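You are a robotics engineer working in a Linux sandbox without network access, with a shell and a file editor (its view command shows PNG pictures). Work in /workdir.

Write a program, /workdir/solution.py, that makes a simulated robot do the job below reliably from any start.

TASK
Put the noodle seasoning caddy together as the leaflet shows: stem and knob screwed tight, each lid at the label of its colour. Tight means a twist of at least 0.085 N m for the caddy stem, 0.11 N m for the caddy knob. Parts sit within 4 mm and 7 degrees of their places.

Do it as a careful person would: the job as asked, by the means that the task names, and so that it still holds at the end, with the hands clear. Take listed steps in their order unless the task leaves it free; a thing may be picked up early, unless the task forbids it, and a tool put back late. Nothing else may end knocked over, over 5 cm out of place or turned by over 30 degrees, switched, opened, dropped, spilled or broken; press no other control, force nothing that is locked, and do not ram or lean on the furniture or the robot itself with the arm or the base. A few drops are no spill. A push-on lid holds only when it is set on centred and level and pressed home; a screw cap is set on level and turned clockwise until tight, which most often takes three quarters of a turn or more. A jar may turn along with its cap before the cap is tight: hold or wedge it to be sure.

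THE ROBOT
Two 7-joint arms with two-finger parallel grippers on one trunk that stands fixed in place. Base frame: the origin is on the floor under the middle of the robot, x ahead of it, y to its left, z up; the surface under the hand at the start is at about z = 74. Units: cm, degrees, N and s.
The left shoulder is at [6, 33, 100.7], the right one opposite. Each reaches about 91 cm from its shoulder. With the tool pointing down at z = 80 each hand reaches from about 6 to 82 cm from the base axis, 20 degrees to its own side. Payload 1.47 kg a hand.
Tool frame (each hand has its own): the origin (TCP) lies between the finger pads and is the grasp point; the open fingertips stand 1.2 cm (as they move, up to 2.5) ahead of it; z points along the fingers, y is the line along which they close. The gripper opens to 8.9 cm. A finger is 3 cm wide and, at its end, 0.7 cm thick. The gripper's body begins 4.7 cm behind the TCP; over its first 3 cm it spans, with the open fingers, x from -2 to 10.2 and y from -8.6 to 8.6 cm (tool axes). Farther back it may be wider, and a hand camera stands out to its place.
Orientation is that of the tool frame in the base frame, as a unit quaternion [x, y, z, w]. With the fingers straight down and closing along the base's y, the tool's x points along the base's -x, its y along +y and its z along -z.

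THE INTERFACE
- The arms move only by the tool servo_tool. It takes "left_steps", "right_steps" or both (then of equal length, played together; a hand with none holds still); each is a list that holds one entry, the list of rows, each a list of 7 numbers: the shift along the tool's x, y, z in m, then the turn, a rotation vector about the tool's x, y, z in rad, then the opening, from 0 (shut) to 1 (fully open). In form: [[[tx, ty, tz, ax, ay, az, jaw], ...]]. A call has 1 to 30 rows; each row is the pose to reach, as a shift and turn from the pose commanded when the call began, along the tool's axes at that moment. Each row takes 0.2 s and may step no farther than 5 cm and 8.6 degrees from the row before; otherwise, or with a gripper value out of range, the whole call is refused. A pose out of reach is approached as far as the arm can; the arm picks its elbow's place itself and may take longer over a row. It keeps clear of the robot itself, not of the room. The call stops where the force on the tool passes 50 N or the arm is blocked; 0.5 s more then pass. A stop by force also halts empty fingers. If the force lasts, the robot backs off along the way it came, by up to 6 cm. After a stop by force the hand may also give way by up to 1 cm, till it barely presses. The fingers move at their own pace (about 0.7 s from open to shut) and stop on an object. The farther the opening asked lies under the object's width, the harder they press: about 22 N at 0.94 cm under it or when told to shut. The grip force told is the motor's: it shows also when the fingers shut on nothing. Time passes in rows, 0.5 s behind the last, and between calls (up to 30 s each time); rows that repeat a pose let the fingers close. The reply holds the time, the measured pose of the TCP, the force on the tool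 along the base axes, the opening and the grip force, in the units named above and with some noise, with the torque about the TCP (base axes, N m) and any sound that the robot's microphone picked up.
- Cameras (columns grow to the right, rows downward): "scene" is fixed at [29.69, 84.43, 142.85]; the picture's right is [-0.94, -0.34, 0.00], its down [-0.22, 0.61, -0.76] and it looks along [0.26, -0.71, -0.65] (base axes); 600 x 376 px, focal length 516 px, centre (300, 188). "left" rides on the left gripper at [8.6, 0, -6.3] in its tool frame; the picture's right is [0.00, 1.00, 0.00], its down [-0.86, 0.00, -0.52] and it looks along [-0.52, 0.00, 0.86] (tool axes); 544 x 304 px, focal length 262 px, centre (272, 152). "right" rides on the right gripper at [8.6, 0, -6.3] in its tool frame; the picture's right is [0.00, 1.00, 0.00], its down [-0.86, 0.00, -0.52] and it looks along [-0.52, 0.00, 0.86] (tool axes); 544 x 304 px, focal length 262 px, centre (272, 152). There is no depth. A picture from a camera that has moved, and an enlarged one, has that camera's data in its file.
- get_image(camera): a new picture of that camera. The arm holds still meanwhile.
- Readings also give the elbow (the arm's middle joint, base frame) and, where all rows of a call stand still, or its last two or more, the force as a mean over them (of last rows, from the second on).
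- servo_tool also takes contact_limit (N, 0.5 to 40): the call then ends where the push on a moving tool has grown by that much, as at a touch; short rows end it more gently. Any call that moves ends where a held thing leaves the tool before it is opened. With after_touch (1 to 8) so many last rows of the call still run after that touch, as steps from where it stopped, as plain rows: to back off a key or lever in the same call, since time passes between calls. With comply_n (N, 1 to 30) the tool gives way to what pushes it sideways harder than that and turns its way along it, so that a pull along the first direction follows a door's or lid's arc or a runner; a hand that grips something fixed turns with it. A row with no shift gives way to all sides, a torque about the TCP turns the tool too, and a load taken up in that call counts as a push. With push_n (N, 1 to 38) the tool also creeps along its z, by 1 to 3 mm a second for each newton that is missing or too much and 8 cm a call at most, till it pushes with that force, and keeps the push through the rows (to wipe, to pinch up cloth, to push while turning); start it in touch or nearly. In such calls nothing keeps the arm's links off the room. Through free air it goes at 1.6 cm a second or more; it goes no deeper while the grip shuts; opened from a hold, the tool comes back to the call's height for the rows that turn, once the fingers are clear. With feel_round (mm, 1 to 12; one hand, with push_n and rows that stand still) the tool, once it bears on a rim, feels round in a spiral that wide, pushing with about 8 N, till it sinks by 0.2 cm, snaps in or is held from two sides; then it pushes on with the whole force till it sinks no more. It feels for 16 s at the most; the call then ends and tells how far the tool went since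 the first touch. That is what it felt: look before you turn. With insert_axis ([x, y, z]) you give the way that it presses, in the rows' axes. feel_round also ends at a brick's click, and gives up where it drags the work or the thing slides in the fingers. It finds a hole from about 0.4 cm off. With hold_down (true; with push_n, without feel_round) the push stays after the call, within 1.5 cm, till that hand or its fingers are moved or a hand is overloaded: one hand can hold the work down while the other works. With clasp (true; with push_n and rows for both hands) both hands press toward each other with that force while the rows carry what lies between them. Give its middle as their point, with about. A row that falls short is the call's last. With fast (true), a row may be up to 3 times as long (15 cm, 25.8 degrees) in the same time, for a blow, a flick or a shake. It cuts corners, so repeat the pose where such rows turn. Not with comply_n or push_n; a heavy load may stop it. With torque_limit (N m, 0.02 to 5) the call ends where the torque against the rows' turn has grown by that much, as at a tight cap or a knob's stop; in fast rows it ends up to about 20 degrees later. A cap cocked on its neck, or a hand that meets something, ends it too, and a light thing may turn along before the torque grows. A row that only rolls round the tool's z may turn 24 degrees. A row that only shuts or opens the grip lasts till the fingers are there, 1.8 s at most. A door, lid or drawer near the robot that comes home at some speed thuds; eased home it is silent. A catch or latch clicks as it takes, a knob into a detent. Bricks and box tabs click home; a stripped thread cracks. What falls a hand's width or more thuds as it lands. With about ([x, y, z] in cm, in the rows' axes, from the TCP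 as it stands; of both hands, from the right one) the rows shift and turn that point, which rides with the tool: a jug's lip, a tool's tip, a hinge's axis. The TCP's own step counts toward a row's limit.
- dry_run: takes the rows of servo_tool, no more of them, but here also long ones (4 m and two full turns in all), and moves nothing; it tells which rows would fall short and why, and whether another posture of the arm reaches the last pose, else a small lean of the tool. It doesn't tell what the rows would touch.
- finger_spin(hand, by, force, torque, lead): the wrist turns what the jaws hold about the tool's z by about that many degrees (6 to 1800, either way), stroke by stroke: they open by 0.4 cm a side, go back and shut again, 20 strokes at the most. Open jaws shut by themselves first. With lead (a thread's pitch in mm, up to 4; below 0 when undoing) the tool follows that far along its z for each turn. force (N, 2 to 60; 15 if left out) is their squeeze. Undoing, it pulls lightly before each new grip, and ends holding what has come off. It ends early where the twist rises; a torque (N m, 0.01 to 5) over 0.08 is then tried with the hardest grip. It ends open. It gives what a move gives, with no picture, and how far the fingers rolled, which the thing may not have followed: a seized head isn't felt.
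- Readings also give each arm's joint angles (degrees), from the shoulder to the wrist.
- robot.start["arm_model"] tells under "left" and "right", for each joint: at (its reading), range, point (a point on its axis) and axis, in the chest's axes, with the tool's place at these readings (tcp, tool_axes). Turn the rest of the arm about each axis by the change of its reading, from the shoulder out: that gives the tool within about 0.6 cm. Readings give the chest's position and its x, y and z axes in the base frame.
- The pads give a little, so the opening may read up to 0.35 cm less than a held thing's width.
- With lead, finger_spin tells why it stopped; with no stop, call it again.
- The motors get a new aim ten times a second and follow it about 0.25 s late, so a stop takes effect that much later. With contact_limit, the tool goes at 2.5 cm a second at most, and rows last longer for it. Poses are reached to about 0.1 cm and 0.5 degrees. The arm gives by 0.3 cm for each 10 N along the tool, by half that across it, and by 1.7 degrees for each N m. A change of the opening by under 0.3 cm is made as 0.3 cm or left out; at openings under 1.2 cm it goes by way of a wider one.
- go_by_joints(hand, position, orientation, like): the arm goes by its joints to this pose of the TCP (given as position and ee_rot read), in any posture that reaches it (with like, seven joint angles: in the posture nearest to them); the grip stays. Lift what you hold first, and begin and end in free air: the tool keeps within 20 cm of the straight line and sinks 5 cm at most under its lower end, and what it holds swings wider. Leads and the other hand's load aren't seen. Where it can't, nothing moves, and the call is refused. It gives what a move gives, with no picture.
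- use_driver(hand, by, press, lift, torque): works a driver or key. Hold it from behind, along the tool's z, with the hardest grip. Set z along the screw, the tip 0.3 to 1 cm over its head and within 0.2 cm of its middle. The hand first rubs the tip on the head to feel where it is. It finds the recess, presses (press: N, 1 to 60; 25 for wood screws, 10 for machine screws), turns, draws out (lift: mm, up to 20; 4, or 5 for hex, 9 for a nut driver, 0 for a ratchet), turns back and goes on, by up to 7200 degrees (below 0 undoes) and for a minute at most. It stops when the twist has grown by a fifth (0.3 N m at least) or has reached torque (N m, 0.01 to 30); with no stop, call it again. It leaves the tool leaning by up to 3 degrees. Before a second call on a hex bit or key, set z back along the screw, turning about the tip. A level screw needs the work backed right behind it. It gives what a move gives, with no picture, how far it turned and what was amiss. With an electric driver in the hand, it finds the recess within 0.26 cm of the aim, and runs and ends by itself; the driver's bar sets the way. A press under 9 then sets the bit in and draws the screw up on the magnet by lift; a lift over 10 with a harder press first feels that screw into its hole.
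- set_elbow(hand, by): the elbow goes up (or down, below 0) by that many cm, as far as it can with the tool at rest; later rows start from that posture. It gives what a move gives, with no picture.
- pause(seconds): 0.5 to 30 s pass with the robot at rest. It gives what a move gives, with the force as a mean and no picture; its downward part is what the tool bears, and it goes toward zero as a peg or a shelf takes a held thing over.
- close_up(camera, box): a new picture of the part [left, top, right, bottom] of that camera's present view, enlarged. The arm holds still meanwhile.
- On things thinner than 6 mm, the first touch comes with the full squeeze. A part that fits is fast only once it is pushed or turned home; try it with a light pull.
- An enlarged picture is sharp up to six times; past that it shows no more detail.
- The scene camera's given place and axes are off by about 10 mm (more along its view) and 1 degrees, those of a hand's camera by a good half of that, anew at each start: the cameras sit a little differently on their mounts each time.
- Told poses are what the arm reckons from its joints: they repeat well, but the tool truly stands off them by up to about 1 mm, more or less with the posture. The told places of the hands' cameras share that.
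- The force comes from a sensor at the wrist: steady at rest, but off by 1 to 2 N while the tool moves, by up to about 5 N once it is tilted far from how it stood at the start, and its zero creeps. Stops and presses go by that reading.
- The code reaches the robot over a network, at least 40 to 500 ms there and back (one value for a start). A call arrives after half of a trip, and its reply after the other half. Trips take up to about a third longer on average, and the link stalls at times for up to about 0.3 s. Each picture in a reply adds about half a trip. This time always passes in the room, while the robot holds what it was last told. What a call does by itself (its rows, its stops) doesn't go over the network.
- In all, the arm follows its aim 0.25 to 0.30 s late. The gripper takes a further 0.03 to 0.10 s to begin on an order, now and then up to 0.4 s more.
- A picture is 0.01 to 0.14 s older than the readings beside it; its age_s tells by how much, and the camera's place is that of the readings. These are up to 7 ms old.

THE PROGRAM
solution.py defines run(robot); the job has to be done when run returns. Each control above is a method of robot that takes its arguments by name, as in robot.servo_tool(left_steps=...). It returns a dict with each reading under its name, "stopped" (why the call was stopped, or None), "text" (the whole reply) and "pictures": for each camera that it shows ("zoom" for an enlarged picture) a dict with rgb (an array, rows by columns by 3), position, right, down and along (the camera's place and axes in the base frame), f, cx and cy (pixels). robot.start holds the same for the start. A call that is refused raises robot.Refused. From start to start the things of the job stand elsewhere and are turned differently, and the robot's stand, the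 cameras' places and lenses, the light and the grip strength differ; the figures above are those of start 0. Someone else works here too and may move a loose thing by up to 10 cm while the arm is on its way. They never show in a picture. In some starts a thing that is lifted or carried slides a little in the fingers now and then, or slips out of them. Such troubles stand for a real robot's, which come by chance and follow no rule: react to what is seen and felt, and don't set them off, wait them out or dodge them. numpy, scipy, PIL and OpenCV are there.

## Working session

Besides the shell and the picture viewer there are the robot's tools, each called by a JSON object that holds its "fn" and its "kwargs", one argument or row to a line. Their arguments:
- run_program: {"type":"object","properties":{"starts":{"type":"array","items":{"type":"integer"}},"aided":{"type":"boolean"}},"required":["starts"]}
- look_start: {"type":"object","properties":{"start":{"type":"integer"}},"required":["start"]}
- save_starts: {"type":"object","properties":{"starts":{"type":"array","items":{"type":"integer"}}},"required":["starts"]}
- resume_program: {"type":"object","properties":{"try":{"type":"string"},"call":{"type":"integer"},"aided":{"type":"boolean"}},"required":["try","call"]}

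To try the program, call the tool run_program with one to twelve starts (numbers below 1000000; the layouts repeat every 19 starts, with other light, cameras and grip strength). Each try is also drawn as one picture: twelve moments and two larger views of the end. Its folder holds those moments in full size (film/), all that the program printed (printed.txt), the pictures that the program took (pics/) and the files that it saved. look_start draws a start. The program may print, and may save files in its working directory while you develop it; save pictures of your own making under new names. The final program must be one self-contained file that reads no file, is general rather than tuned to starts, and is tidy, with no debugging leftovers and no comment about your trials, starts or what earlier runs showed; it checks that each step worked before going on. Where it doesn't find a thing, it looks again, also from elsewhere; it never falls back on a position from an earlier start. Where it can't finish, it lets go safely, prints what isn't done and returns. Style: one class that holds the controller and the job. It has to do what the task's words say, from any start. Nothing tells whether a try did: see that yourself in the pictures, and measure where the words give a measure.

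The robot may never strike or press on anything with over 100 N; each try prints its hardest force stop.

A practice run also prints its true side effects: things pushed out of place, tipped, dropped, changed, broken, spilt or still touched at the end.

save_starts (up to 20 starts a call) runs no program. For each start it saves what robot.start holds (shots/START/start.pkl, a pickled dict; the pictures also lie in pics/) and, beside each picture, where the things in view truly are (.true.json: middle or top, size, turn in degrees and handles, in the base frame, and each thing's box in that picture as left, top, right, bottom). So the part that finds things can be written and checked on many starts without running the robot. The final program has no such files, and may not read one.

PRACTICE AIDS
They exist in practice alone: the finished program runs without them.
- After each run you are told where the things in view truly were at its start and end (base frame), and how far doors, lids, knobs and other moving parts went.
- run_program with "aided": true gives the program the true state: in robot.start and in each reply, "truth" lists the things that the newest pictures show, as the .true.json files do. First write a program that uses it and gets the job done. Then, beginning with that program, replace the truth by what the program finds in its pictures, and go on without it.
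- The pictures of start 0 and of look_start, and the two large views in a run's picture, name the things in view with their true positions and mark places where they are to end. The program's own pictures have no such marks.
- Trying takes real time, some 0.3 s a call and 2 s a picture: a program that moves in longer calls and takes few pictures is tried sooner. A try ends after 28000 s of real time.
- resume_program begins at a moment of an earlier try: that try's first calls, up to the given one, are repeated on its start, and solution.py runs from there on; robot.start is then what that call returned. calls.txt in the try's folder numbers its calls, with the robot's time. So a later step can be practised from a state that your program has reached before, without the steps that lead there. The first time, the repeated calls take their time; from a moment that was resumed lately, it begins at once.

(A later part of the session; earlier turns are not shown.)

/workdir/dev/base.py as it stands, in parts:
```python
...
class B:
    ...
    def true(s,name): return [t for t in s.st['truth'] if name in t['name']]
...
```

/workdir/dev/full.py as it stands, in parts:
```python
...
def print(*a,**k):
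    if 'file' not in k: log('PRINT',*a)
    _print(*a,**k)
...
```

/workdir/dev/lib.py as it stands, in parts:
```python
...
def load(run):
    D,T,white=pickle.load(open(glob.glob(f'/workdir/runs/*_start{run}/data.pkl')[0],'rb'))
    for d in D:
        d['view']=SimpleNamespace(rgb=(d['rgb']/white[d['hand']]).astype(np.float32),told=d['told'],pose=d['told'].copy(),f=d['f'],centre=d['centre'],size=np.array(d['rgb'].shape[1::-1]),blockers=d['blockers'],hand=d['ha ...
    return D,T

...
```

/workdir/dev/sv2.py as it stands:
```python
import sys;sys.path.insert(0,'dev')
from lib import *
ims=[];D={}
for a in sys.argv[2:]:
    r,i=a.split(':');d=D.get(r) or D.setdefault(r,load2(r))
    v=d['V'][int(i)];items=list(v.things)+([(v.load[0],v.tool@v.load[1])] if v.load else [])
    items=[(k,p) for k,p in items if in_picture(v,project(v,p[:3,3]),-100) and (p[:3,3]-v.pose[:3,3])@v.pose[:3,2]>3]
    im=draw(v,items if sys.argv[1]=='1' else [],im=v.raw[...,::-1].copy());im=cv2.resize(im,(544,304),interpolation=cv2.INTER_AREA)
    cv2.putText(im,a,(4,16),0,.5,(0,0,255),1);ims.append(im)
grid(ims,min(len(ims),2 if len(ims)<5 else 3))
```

```bash
cd /workdir; sed -n 140,162p runs/016_start10/log.txt | cut -c1-260; python dev/sv2.py 1 016_start10:172 016_start10:173 016_start10:174 016_start10:175 016_start10:176 016_start10:177
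```

```text
[1561]   inspect spoon 145 lying [ 47.62 -13.46  75.25] axis [0.45 0.89 0.08] 0.77 err [ 0.23 -0.04  0.16]
[1561] PLAN spoon lyin [ 47.62 -13.46] left SHIFT [36. -9.] worth 0.05 w 0.3 open 2.1 z 77.5 yaw 66 lean [20. -1.] call 646
[1578]   refit spoon [147] True 0.80 [ 47.38 -13.41  75.25] err [-0.05  0.02  0.16]
[1611]   down False [36.03 -8.97 74.91] [-1.4, -0.1, 0.2]
[1633] PRINT Setback: the spoon isn't where it seemed to be
[1663]   refit tray [150, 151, 152, 153, 154, 155, 156, 157] True 0.63 [45.94 24.92 74.  ] err [0.24 0.02 0.  ]
[1663]   seats DDDDDDDDDDDDD-
[1663] recognise [150, 157] missing [] tray(46,25) leaflet(69,20) block(52,-12) spoon(47,-13)
[1680]   inspect spoon 159 lying [ 47.6  -13.45  75.25] axis [0.45 0.89 0.08] 0.77 err [ 0.2  -0.03  0.15]
[1680] PLAN spoon lyin [ 47.6  -13.45] left SHIFT [36. -9.] worth 0.05 w 0.3 open 2.1 z 77.5 yaw 66 lean [20. -1.] call 702
[1698]   refit spoon [161] True 0.72 [ 47.37 -13.45  75.25] err [-0.06 -0.01  0.15]
[1732]   down False [35.99 -9.   74.9 ] [-1.5, 0.4, 0.0]
[1752] PRINT Setback: the spoon isn't where it seemed to be
[1782]   refit tray [164, 165, 166, 167, 168, 169, 170, 171] True 0.65 [45.94 24.93 74.  ] err [0.24 0.03 0.  ]
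[1782]   seats DDDDDDDDDDDDD-
[1782] recognise [164, 171] missing [] tray(46,25) leaflet(69,20) block(52,-12) spoon(47,-13)
[1800]   inspect spoon 173 lying [ 47.6  -13.45  75.24] axis [0.45 0.89 0.12] 0.74 err [ 0.2  -0.02  0.06]
[1800] PLAN spoon lyin [ 47.6  -13.45] left SHIFT [36. -9.] worth 0.06 w 0.3 open 2.1 z 77.3 yaw 66 lean [21.  0.] call 760
[1817]   refit spoon [175] True 0.80 [ 47.38 -13.44  75.24] err [-0.02 -0.01  0.06]
[1850]   down False [35.96 -9.03 74.93] [-1.3, 0.3, 0.1]
[1870] PRINT Setback: the spoon isn't where it seemed to be
[1901]   refit tray [178, 179, 180, 181, 182, 183, 184, 185] True 0.62 [45.93 24.93 74.  ] err [0.23 0.03 0.  ]
[1901]   seats DDDDDDDDDDDDD-
```

View /workdir/v/a.png

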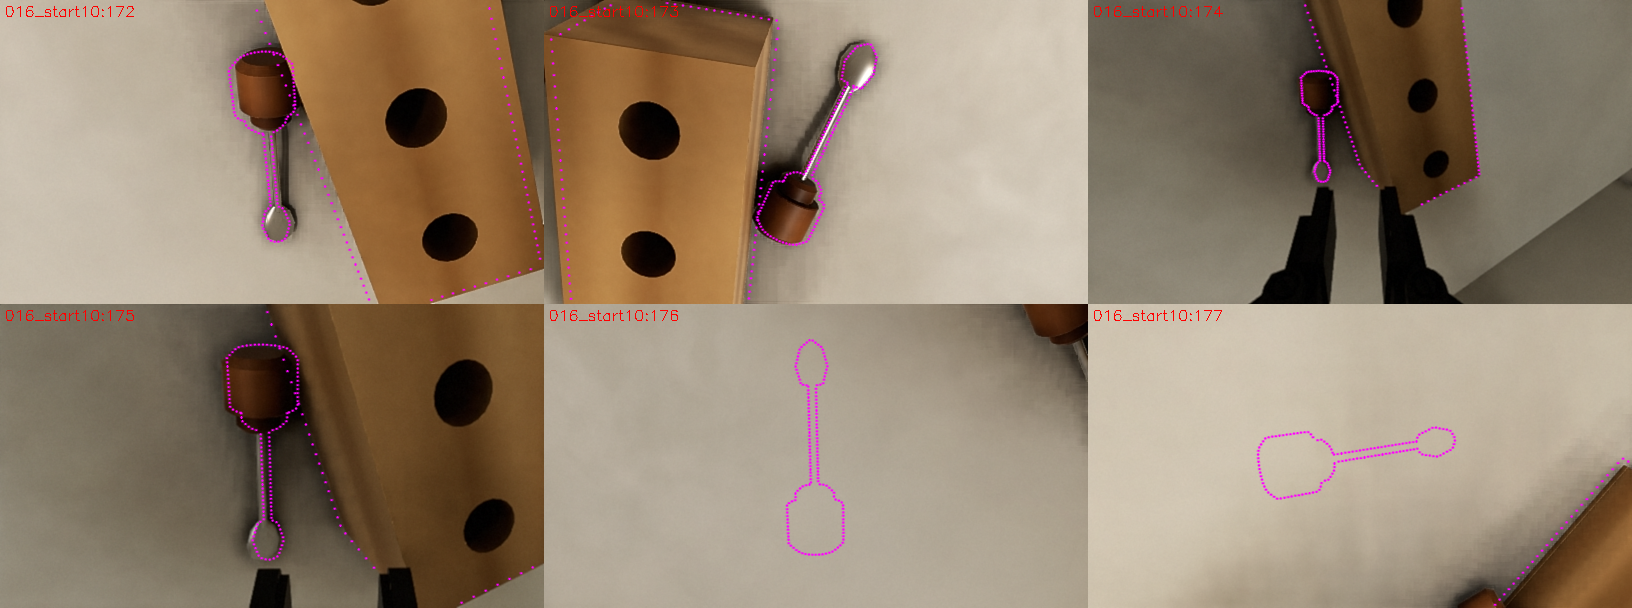

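```bash
cd /workdir; grep -n "PRINT\|PLAN\|inspect\|recognise\|DROP" runs/016_start17/log.txt | head -60 | cut -c1-250 | awk 'NR<8 || NR>20' | head -34; echo; grep -n -A12 DROP runs/016_start5/log.txt | cut -c1-330 | head -40
```

```text
1:[34] recognise [0, 7] missing ['pot', 'pot', 'pot', 'pot'] tray(58,28) leaflet(86,29) block(71,-5) red(57,-2) yellow(49,10) green(63,9) blue(53,-17) knob(67,44) spoon(78,-7) spoon(70,25) spoon(81,-4) spoon(71,17) stem(71,10)
2:[70] recognise [0, 7, 14] missing ['pot', 'pot'] tray(58,28) leaflet(85,28) block(70,-5) red(57,-2) yellow(49,10) green(62,8) blue(53,-17) pot(42,60) pot(63,63) knob(66,44) spoon(70,25) spoon(78,-7) spoon(71,17) spoon(81,-4) stem(71,11)
3:[111] recognise [0, 7, 14, 21] missing ['tray'] tray(58,28) leaflet(85,28) block(70,-5) red(57,-2) yellow(49,10) green(62,8) blue(53,-17) pot(42,60) pot(63,63) knob(66,44) spoon(70,25) spoon(78,-7) spoon(71,17) spoon(81,-4) stem(71,11)
6:[182] recognise [0, 7, 14, 21] missing ['pot', 'pot'] tray(58,28) leaflet(85,28) block(70,-6) red(56,-2) yellow(48,10) green(62,9) blue(52,-17) pot(42,60) pot(63,62) knob(66,44) spoon(70,25) spoon(71,17) spoon(81,-4) spoon(77,-7) stem(70,11)
7:[216]   inspect spoon 39 lying [70.12 25.4  75.24] axis [-0.52  0.84  0.14] 0.80 err [-0.01  0.04 -0.01]
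8:[229]   inspect spoon 41 lying [71.23 17.34 75.24] axis [-0.87 -0.48  0.14] 0.86 err [-0.05  0.02 -0.01]
9:[241]   inspect spoon 43 lying [80.48 -3.68 75.24] axis [ 0.88 -0.45  0.14] 0.85 err [ 0.01  0.02 -0.  ]
63:[920] recognise [96, 103] missing ['pot'] tray(58,28) leaflet(85,28) block(70,-6) red(56,-2) yellow(48,10) green(62,9) blue(52,-17) pot(74,44) spoon(70,25) spoon(71,17) spoon(80,-4) spoon(77,-7)
66:[954] recognise [96, 103, 110] missing ['pot'] tray(58,28) leaflet(85,28) block(70,-6) red(56,-2) yellow(48,10) green(62,9) blue(52,-17) pot(74,44) spoon(70,25) spoon(71,17) spoon(80,-4) spoon(77,-7)
69:[991] recognise [96, 103, 110, 117] missing [] tray(58,28) leaflet(85,28) block(70,-6) red(56,-2) yellow(48,10) green(62,9) blue(52,-17) pot(74,44) pot(77,34) spoon(70,25) spoon(71,17) spoon(80,-4) spoon(77,-7)
70:[1010]   inspect pot 121 standing [76.67 33.92 74.03] axis [-0.    0.01  1.  ] 0.76 err [-0.04 -0.04  0.03]
71:[1010] PLAN pot stan [74.27 43.94] left SEAT [53.   23.64] worth 0.67 w 5.4 open 7.6 z 80.2 yaw 100 lean [  5. -26.] call 396
78:[1061] PLAN pot stan [76.67 33.92] left SEAT [53.72 32.34] worth 0.66 w 5.4 open 7.6 z 80.2 yaw 104 lean [  7. -26.] call 416
85:[1116] PLAN blue stan [ 51.86 -16.89] left SEAT [62.34 31.49] worth 1.00 w 5.5 open 7.7 z 76.8 yaw -50 lean [0. 0.] call 439
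91:[1168] PLAN green stan [62.44  8.82] left SEAT [61.62 22.92] worth 0.99 w 5.5 open 7.7 z 76.8 yaw -10 lean [0. 0.] call 464
97:[1210] PLAN red stan [55.7  -2.16] left SEAT [53.75 32.34] worth 0.90 w 5.5 open 7.7 z 77.0 yaw -100 lean [-1. -8.] call 485
103:[1247] PLAN yellow stan [47.79  9.6 ] left SEAT [52.99 23.68] worth 0.89 w 5.5 open 7.7 z 77.0 yaw -30 lean [-7.  4.] call 504
109:[1290] PLAN spoon lyin [71.23 17.34] left SEAT [61.6  22.94] worth 0.73 w 2.5 open 4.3 z 77.5 yaw 26 lean [33. 26.] call 525
116:[1346] PLAN spoon lyin [70.12 25.4 ] left SHIFT [75. 33.] worth 0.66 w 0.3 open 2.1 z 76.8 yaw -58 lean [ 0. -1.] call 552
119:[1383]   inspect spoon 154 lying [74.64 32.95 75.24] axis [-0.51  0.85  0.11] 0.81 err [ 0.   -0.04  0.06]
120:[1383] PLAN spoon lyin [74.64 32.95] left SEAT [62.37 31.56] worth 0.95 w 2.5 open 4.3 z 77.2 yaw -59 lean [ 22. -36.] call 571
127:[1439] PLAN spoon lyin [80.48 -3.68] left SHIFT [57.  6.] worth 0.12 w 0.3 open 2.1 z 77.4 yaw -22 lean [ 14. -27.] call 598
130:[1486] PRINT Setback: the spoon isn't where it seemed to be
133:[1522] recognise [164, 171] missing [] tray(58,28) leaflet(85,28) block(70,-6) spoon(77,-7) spoon(80,-4)
134:[1535]   inspect spoon 173 lying [80.39 -3.89 75.24] axis [ 0.88 -0.47  0.11] 0.75 err [-0.05  0.06  0.06]
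135:[1535] PRINT Setback: no grip reaches the spoon
138:[1573] recognise [174, 181] missing [] tray(58,28) leaflet(85,28) block(70,-6) spoon(77,-7) spoon(80,-4)
139:[1573] PRINT Setback: no grip reaches the spoon
142:[1609] recognise [182, 189] missing [] tray(58,28) leaflet(85,28) block(70,-6) spoon(80,-4) spoon(77,-7)
143:[1609] PRINT Setback: no grip reaches the spoon
146:[1642] recognise [190, 197] missing [] tray(58,28) leaflet(85,28) block(70,-6) spoon(80,-4) spoon(77,-7)
147:[1642] PRINT Setback: no grip reaches the spoon
150:[1677] recognise [198, 205] missing [] tray(58,28) leaflet(85,28) block(70,-6) spoon(80,-4) spoon(77,-7)
151:[1677] PRINT Setback: no grip reaches the spoon

33:[587] DROP pot after 3.1s from [38.36 47.26 74.  ] at [38.33 47.27 83.06] open 0.68 stopped in row 12 (left hand): the held thing left the tool; the commanded pose is now the measured one []
34-[587] PRINT Setback: the pot has left the fingers
35-[620]   refit tray [42, 43, 44, 45, 46, 47, 48, 49] True 0.61 [35.24 27.26 74.  ] err [-0.06  0.06  0.  ]
36-[620]   seats DD------------
37-[620] recognise [42, 49] missing [] tray(35,27) leaflet(64,21) block(55,-5) red(40,-2) yellow(27,6) green(46,7) blue(34,-12) pot(67,52) pot(45,60) pot(53,25) pot(29,42) spoon(61,6) spoon(61,-18) spoon(50,17) spoon(51,-19)
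38-[634]   inspect pot 51 lying [32.   43.58 76.7 ] axis [-0.86 -0.51  0.  ] 0.80 err [-0.02 -0.04  0.01]
39-[634] PLAN pot stan [44.87 59.65] left SEAT [40.29 23.79] worth 0.79 w 5.4 open 7.6 z 80.1 yaw 30 lean [-23. -13.] call 206
40-[644]   refit pot [53] True 0.68 [45.2  59.85 74.  ] err [0.1  0.15 0.  ]
41-[664]   load 54 0.78 d [-0.16 -0.05  0.06] tilt 0.0 w 5.41 err [0.   0.1  0.04]
42-[664]   refit tray [55] True 0.68 [35.24 27.29 74.  ] err [-0.06  0.09  0.  ]
43-[672]   down True [40.39 23.8  75.63] [-0.5, 0.2, 0.8]
44-[674]   down True [40.4  23.79 75.62] [-0.5, 0.3, 0.6]
45-[674]   press (9,) {} [40.4  23.79 75.62] [-0.5, 0.3, 0.6]
```

```bash
cd /workdir; grep -n "PRINT\|PLAN\|inspect\|DROP\|call " runs/016_start5/log.txt | sed -n 9,26p | cut -c1-420; sed -n 1,4p runs/016_start17/log.txt | cut -c1-100; python dev/sv2.py 1 016_start17:42 016_start17:43 016_start17:44 016_start17:45 016_start17:172 016_start17:173
```

```text
31:[569] PLAN pot stan [38.11 47.06] left SEAT [40.65 23.94] worth 0.79 w 5.4 open 7.6 z 80.1 yaw 20 lean [-24.  -9.] call 167
33:[587] DROP pot after 3.1s from [38.36 47.26 74.  ] at [38.33 47.27 83.06] open 0.68 stopped in row 12 (left hand): the held thing left the tool; the commanded pose is now the measured one []
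34:[587] PRINT Setback: the pot has left the fingers
38:[634]   inspect pot 51 lying [32.   43.58 76.7 ] axis [-0.86 -0.51  0.  ] 0.80 err [-0.02 -0.04  0.01]
39:[634] PLAN pot stan [44.87 59.65] left SEAT [40.29 23.79] worth 0.79 w 5.4 open 7.6 z 80.1 yaw 30 lean [-23. -13.] call 206
46:[678] PLAN pot stan [53.09 25.48] left SEAT [38.7  32.34] worth 0.79 w 5.4 open 7.6 z 80.1 yaw -30 lean [-23.  13.] call 225
53:[719] PLAN pot stan [67.21 51.71] left SEAT [31.8  22.23] worth 0.78 w 5.4 open 7.6 z 80.1 yaw 90 lean [ -0. -26.] call 245
60:[768] PLAN pot lyin [32.   43.58] right SHIFT [57. 33.] worth 0.78 w 5.4 open 7.6 z 78.1 yaw -149 lean [29. 17.] call 265
61:[782]   call servo_tool None ['right hand out of reach, approached as far as the arm can: row 9 (row 9: the arm would meet the other arm; short by 1.1 cm and 3.0 degrees)']
62:[784] PRINT Setback: the right hand fell short
66:[812] PLAN pot lyin [32.   43.58] right SHIFT [57. 33.] worth 0.78 w 5.4 open 7.6 z 78.1 yaw -149 lean [29. 17.] call 292
67:[829]   call servo_tool None ['right hand out of reach, approached as far as the arm can: row 9 (row 9: the arm would meet the other arm; short by 1.3 cm and 4.0 degrees)']
68:[831] PRINT Setback: the right hand fell short
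72:[861] PLAN pot lyin [32.   43.58] right SHIFT [57. 33.] worth 0.73 w 5.4 open 7.6 z 78.0 yaw -149 lean [36. 21.] call 318
73:[877]   call servo_tool None ['right hand out of reach, approached as far as the arm can: row 9 (row 9: the arm would meet the other arm; short by 1.4 cm and 4.0 degrees)']
74:[879] PRINT Setback: the right hand fell short
75:[880]   call servo_tool None ['right hand out of reach, approached as far as the arm can: row 1 (row 1: the arm would meet the other arm; short by 2.6 cm and 0.0 degrees)']
79:[908] PLAN pot lyin [32.   43.58] right SHIFT [57. 33.] worth 0.73 w 5.4 open 7.6 z 78.0 yaw -149 lean [36. 21.] call 344
[34] recognise [0, 7] missing ['pot', 'pot', 'pot', 'pot'] tray(58,28) leaflet(86,29) block(71,-5) r
[70] recognise [0, 7, 14] missing ['pot', 'pot'] tray(58,28) leaflet(85,28) block(70,-5) red(57,-2) 
[111] recognise [0, 7, 14, 21] missing ['tray'] tray(58,28) leaflet(85,28) block(70,-5) red(57,-2) y
[142] mount left [ 0.22 -0.08  0.8 ] [ 0.05 -0.51 -0.27]
```

View /workdir/v/a.png

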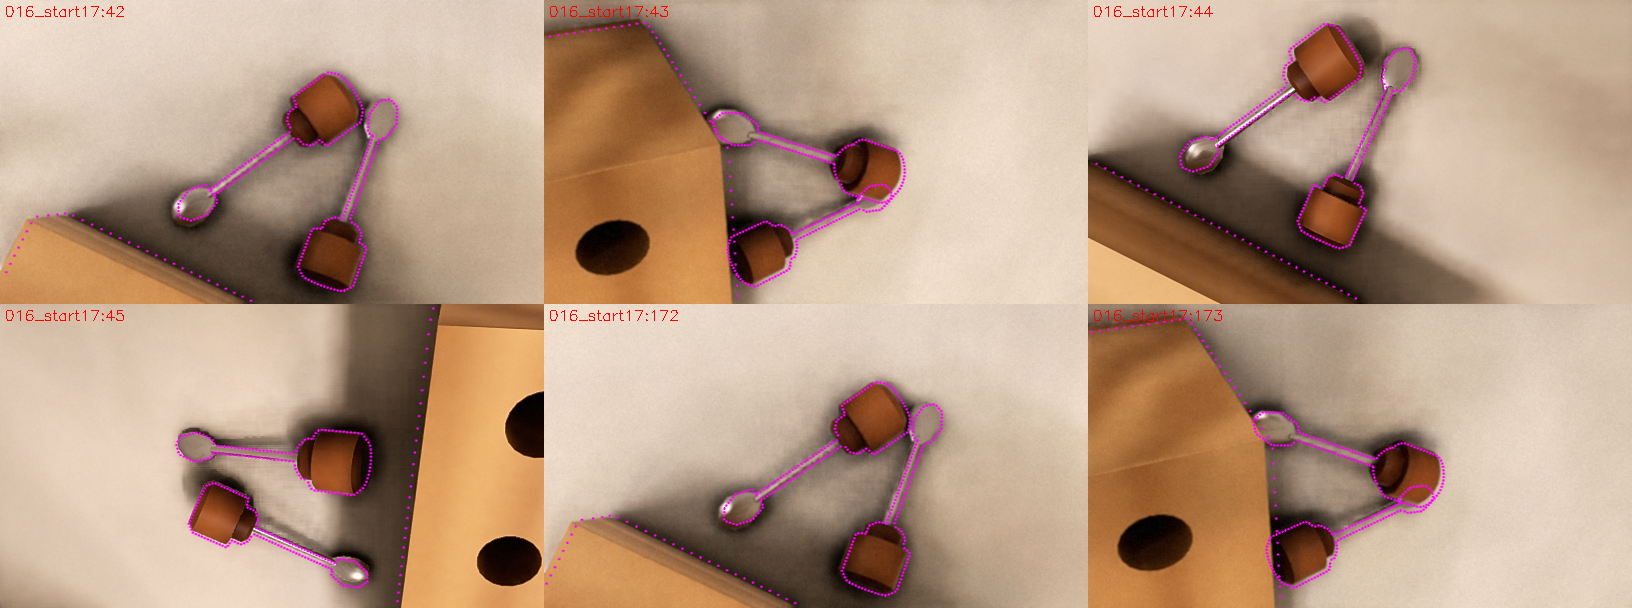

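```bash
cd /workdir; cat dev/t11.py; echo ------; cat dev/t7.py; ls shots | tr '\n' ' '; python - <<'E'
import json,glob
for t in json.load(open(sorted(glob.glob('/workdir/shots/17/**/*scene*.true.json',recursive=True))[0])):print(t) if 'spoon' in str(t) else 0
E
```

```text
import sys;sys.path.insert(0,'dev')
from t7 import *
def from_truth(s,flip=False):
    T={}
    for f in glob.glob(f'shots/{s}/pics/*.true.json')+glob.glob(f'shots/{s}/*.true.json'):
        j=json.load(open(f));j=j if isinstance(j,list) else j.get('things',j)
        for t in j:T[t['name'],tuple(t['centre'])]=t
    out=[]
    for t in sorted(T.values(),key=lambda t:'tray' not in t['name']):
        k=kindof(t['name']);c=np.array(t['centre'])
        if k=='spoon':
            h=t['yaw']-90+180*(flip and t['tilt']==90)
            P=frame(c,(h+180)*UP)@frame(turn=(0,-t['tilt'],0))@frame((0,0,2.45))
            if t['tilt']<91:P[2,3]=75.24
        elif k=='leaflet':P=frame((*c[:2],74),(t['yaw']+90)*UP)@frame((-9.65,0,0))
        else:P=frame((*c[:2],74),t['yaw']*UP)
        out.append((k,P))
    if s==6:out.append(('block',frame((72.5,-20.5,74),90*UP)))
    places=[("stem", TRAY_TOP * UP), ("knob", (TRAY_TOP + STEM_SHOULDER) * UP)]+[('pot',r) for r in RINGS]+[(p,r+6.1*UP) for r,p in zip(RINGS,PAINTS)]+[('spoon',r+7.7*UP) for r in RINGS]
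    have=Counter(k for k,p in out);seats=[]
    for k,p in places:
        if have[k]>0:have[k]-=1;seats.append((k,frame(p),False))
    return dict(things=out,seats=seats)
if __name__=='__main__':
  for s in map(int,sys.argv[1:]):
    d=from_truth(s);t0=time.time();print(s,len(d['things']),*simulate(offline(d),False),round(time.time()-t0),flush=True)
------
import sys,time;sys.path.insert(0,'dev')
from lib import *
exec(''.join(open(f).read() for f in sorted(glob.glob('src/[7-9]_*.py'))))
def offline(d,things=None):
    b=CaddyBuilder.__new__(CaddyBuilder);things=things or d['things']
    b.tray=thing_at(*things[0]);b.loose=[thing_at(*t) for t in things[1:]];b.load=None;b.parked=set();b.misses=Counter()
    b.seats=[SimpleNamespace(kind=k,place=p,filled=False) for k,p,f in d['seats']];b.place_tray(b.tray.pose)
    b.beyond_parts=outside([middle_of(t) for t in b.things()]);b.inspect=lambda t:None
    for t in b.loose:
        if t.kind=='spoon' and t.pose[2,3]<75.54:t.pose[2,3]=75.24
    return b
def simulate(b,verbose=True):
    out=[]
    for _ in range(30):
        seats=b.open_seats()
        if not seats:break
        t=time.time()
        try:p=b.next_plan(seats)
        except RuntimeError as e:out.append('FAIL '+str(e)+str([t.pose[:2,3].round() for t in b.loose if t.kind==seats[0].kind]));break
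        g=p.thing.pose@p.side@p.way.pose;y,l=yaw_and_lean(g)
        if verbose:print(p.thing.kind,p.thing.pose[:2,3],p.hand,'SEAT' if p.seat else 'SHIFT',p.goal[:2,3],f'worth {p.worth:.2f} w {p.way.width} open {p.way.opening:.1f} z {g[2,3]:.1f} yaw {y:.0f} lean',l.round(),round(time.time()-t,1))
        out.append(f"{p.thing.kind[:2]}{'' if p.seat else '>'}{'' if p.hand=='left' else 'R'}{'' if p.way.width>1 else 's'}:{p.worth*100:.0f}")
        if p.seat:p.seat.filled=True;b.loose=[o for o in b.loose if o is not p.thing]
        else:p.thing.pose=p.goal if stance_of(thing_at(p.thing.kind,p.goal)) in STANCES[p.thing.kind] else frame((*p.goal[:2,3],74))
    return out
if __name__=='__main__':
    for s in sys.argv[1:]:print(s,*simulate(offline(load2(f'*_start{s}'))))
0 1 10 11 12 13 14 15 16 17 18 2 3 4 5 6 7 8 9 
```

```bash
cd /workdir; head -c 600 runs/016_start17/calls.txt; echo; sed -n '556,562p;602,608p' runs/016_start17/calls.txt | cut -c1-260; grep -h "PLAN.*w 0.3" runs/01[56]*/log.txt | wc -l; grep -h "PLAN.*w 2.8" runs/01[4-6]*/log.txt; for r in runs/01[56]*; do grep -A3 "PLAN.*w 0.3" $r/log.txt | grep "PLAN\|inspect\|PRINT" | cut -c1-130 | head -8; done | head -40
```

```text
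1 1.3 s servo_tool
2 5.2 s go_by_joints
3 7.0 s servo_tool
4 8.1 s servo_tool
5 12.0 s go_by_joints
6 12.2 s get_image
7 14.3 s go_by_joints
8 14.5 s get_image
9 17.0 s go_by_joints
10 17.2 s get_image
11 19.6 s go_by_joints
12 19.8 s get_image
13 21.8 s go_by_joints
14 24.3 s servo_tool
15 26.5 s go_by_joints
16 28.1 s servo_tool
17 28.2 s get_image
18 30.4 s go_by_joints
19 30.6 s get_image
20 32.1 s go_by_joints
21 32.3 s get_image
22 34.4 s go_by_joints
23 34.6 s get_image
24 42.9 s go_by_joints
25 44.7 s servo_tool
26 46.3 s go_by_joints
27 47.9 s servo_tool
28 48.0 s get_image
29 50.2 s 
556 1353.0 s close_up
557 1354.6 s servo_tool
558 1358.3 s servo_tool
559 1359.9 s servo_tool
560 1361.9 s servo_tool
561 1363.3 s servo_tool
562 1364.2 s servo_tool
602 1446.5 s close_up
603 1447.9 s servo_tool
604 1448.8 s servo_tool
605 1452.8 s servo_tool
606 1454.1 s servo_tool
607 1458.2 s servo_tool
608 1463.4 s servo_tool
21
[1249] PLAN spoon lyin [ 76.51 -10.35] right SHIFT [63.  3.] worth 0.23 w 2.8 open 4.4 z 78.0 yaw -8 lean [12.  2.] call 458
[1439] PLAN spoon lyin [ 66.92 -10.62] left SHIFT [60. -6.] worth 0.53 w 2.8 open 4.4 z 77.7 yaw 17 lean [12.  2.] call 540
[1295] PLAN spoon lyin [59.71 -5.42] right SHIFT [39.  0.] worth 0.34 w 2.8 open 4.4 z 77.7 yaw 4 lean [-12.  -1.] call 452
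[724] PLAN spoon lyin [ 48.13 -12.07] left SHIFT [54. 42.] worth 0.22 w 2.8 open 4.4 z 77.8 yaw -169 lean [ 8. 17.] call 261
[1060] PLAN spoon lyin [68.55  5.14] left SHIFT [75. 15.] worth 0.36 w 2.8 open 4.4 z 77.7 yaw -87 lean [ -4. -12.] call 377
[1259] PLAN spoon lyin [79.46 -5.07] right SHIFT [54.  3.] worth 0.23 w 2.8 open 4.4 z 78.0 yaw 19 lean [22.  9.] call 469
[1375] PLAN spoon lyin [67.84  4.77] left SHIFT [75. 15.] worth 0.16 w 2.8 open 4.4 z 77.7 yaw -84 lean [ -5. -13.] call 522
[1485] PLAN spoon lyin [ 65.19 -16.17] right SHIFT [54. -9.] worth 0.16 w 2.8 open 4.4 z 78.0 yaw -3 lean [0. 1.] call 639
[1541] PLAN spoon lyin [ 64.96 -16.2 ] left SHIFT [75.  0.] worth 0.19 w 2.8 open 4.4 z 77.5 yaw -5 lean [24. -0.] call 674
[1160] PLAN spoon lyin [ 46.76 -17.44] left SHIFT [39. -9.] worth 0.58 w 0.3 open 2.1 z 77.1 yaw -155 lean [-8. -3.] call 393
[1008] PLAN spoon lyin [60.93 10.36] left SHIFT [69. 12.] worth 0.67 w 0.3 open 2.1 z 76.7 yaw -49 lean [-0.  0.] call 409
[942] PLAN spoon lyin [ 67.57 -18.48] right SHIFT [57. -6.] worth 0.60 w 0.3 open 2.1 z 76.8 yaw -85 lean [ 0. -1.] call 325
[993]   inspect spoon 75 lying [57.08 -5.71 75.24] axis [-0.51 -0.85  0.12] 0.85 err [0.04 0.07 0.06]
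[1228] PLAN spoon lyin [ 47.36 -13.36] left SHIFT [48.  6.] worth 0.10 w 0.3 open 1.2 z 77.2 yaw -114 lean [22.  2.] call 481
[1276] PRINT Setback: the spoon isn't where it seemed to be
[1328] PLAN spoon lyin [ 47.61 -13.45] left SHIFT [48.  6.] worth 0.06 w 0.3 open 1.2 z 77.3 yaw -115 lean [21.  1.] call 533
[1388] PRINT Setback: the spoon isn't where it seemed to be
[1440] PLAN spoon lyin [ 47.6  -13.46] left SHIFT [36. -9.] worth 0.05 w 0.3 open 2.1 z 77.4 yaw 66 lean [21. -1.] call 588
[1515] PRINT Setback: the spoon isn't where it seemed to be
[1561] PLAN spoon lyin [ 47.62 -13.46] left SHIFT [36. -9.] worth 0.05 w 0.3 open 2.1 z 77.5 yaw 66 lean [20. -1.] call 646
[1633] PRINT Setback: the spoon isn't where it seemed to be
[801] PLAN spoon lyin [ 50.16 -10.08] left SHIFT [66. 33.] worth 0.40 w 0.3 open 2.1 z 78.1 yaw 80 lean [ -2. -10.] call 265
[861]   inspect spoon 65 lying [66.13 33.34 75.24] axis [-0.48  0.87  0.12] 0.84 err [0.1  0.01 0.04]
[1346] PLAN spoon lyin [70.12 25.4 ] left SHIFT [75. 33.] worth 0.66 w 0.3 open 2.1 z 76.8 yaw -58 lean [ 0. -1.] call 552
[1383]   inspect spoon 154 lying [74.64 32.95 75.24] axis [-0.51  0.85  0.11] 0.81 err [ 0.   -0.04  0.06]
[1439] PLAN spoon lyin [80.48 -3.68] left SHIFT [57.  6.] worth 0.12 w 0.3 open 2.1 z 77.4 yaw -22 lean [ 14. -27.] call 598
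[1486] PRINT Setback: the spoon isn't where it seemed to be
```

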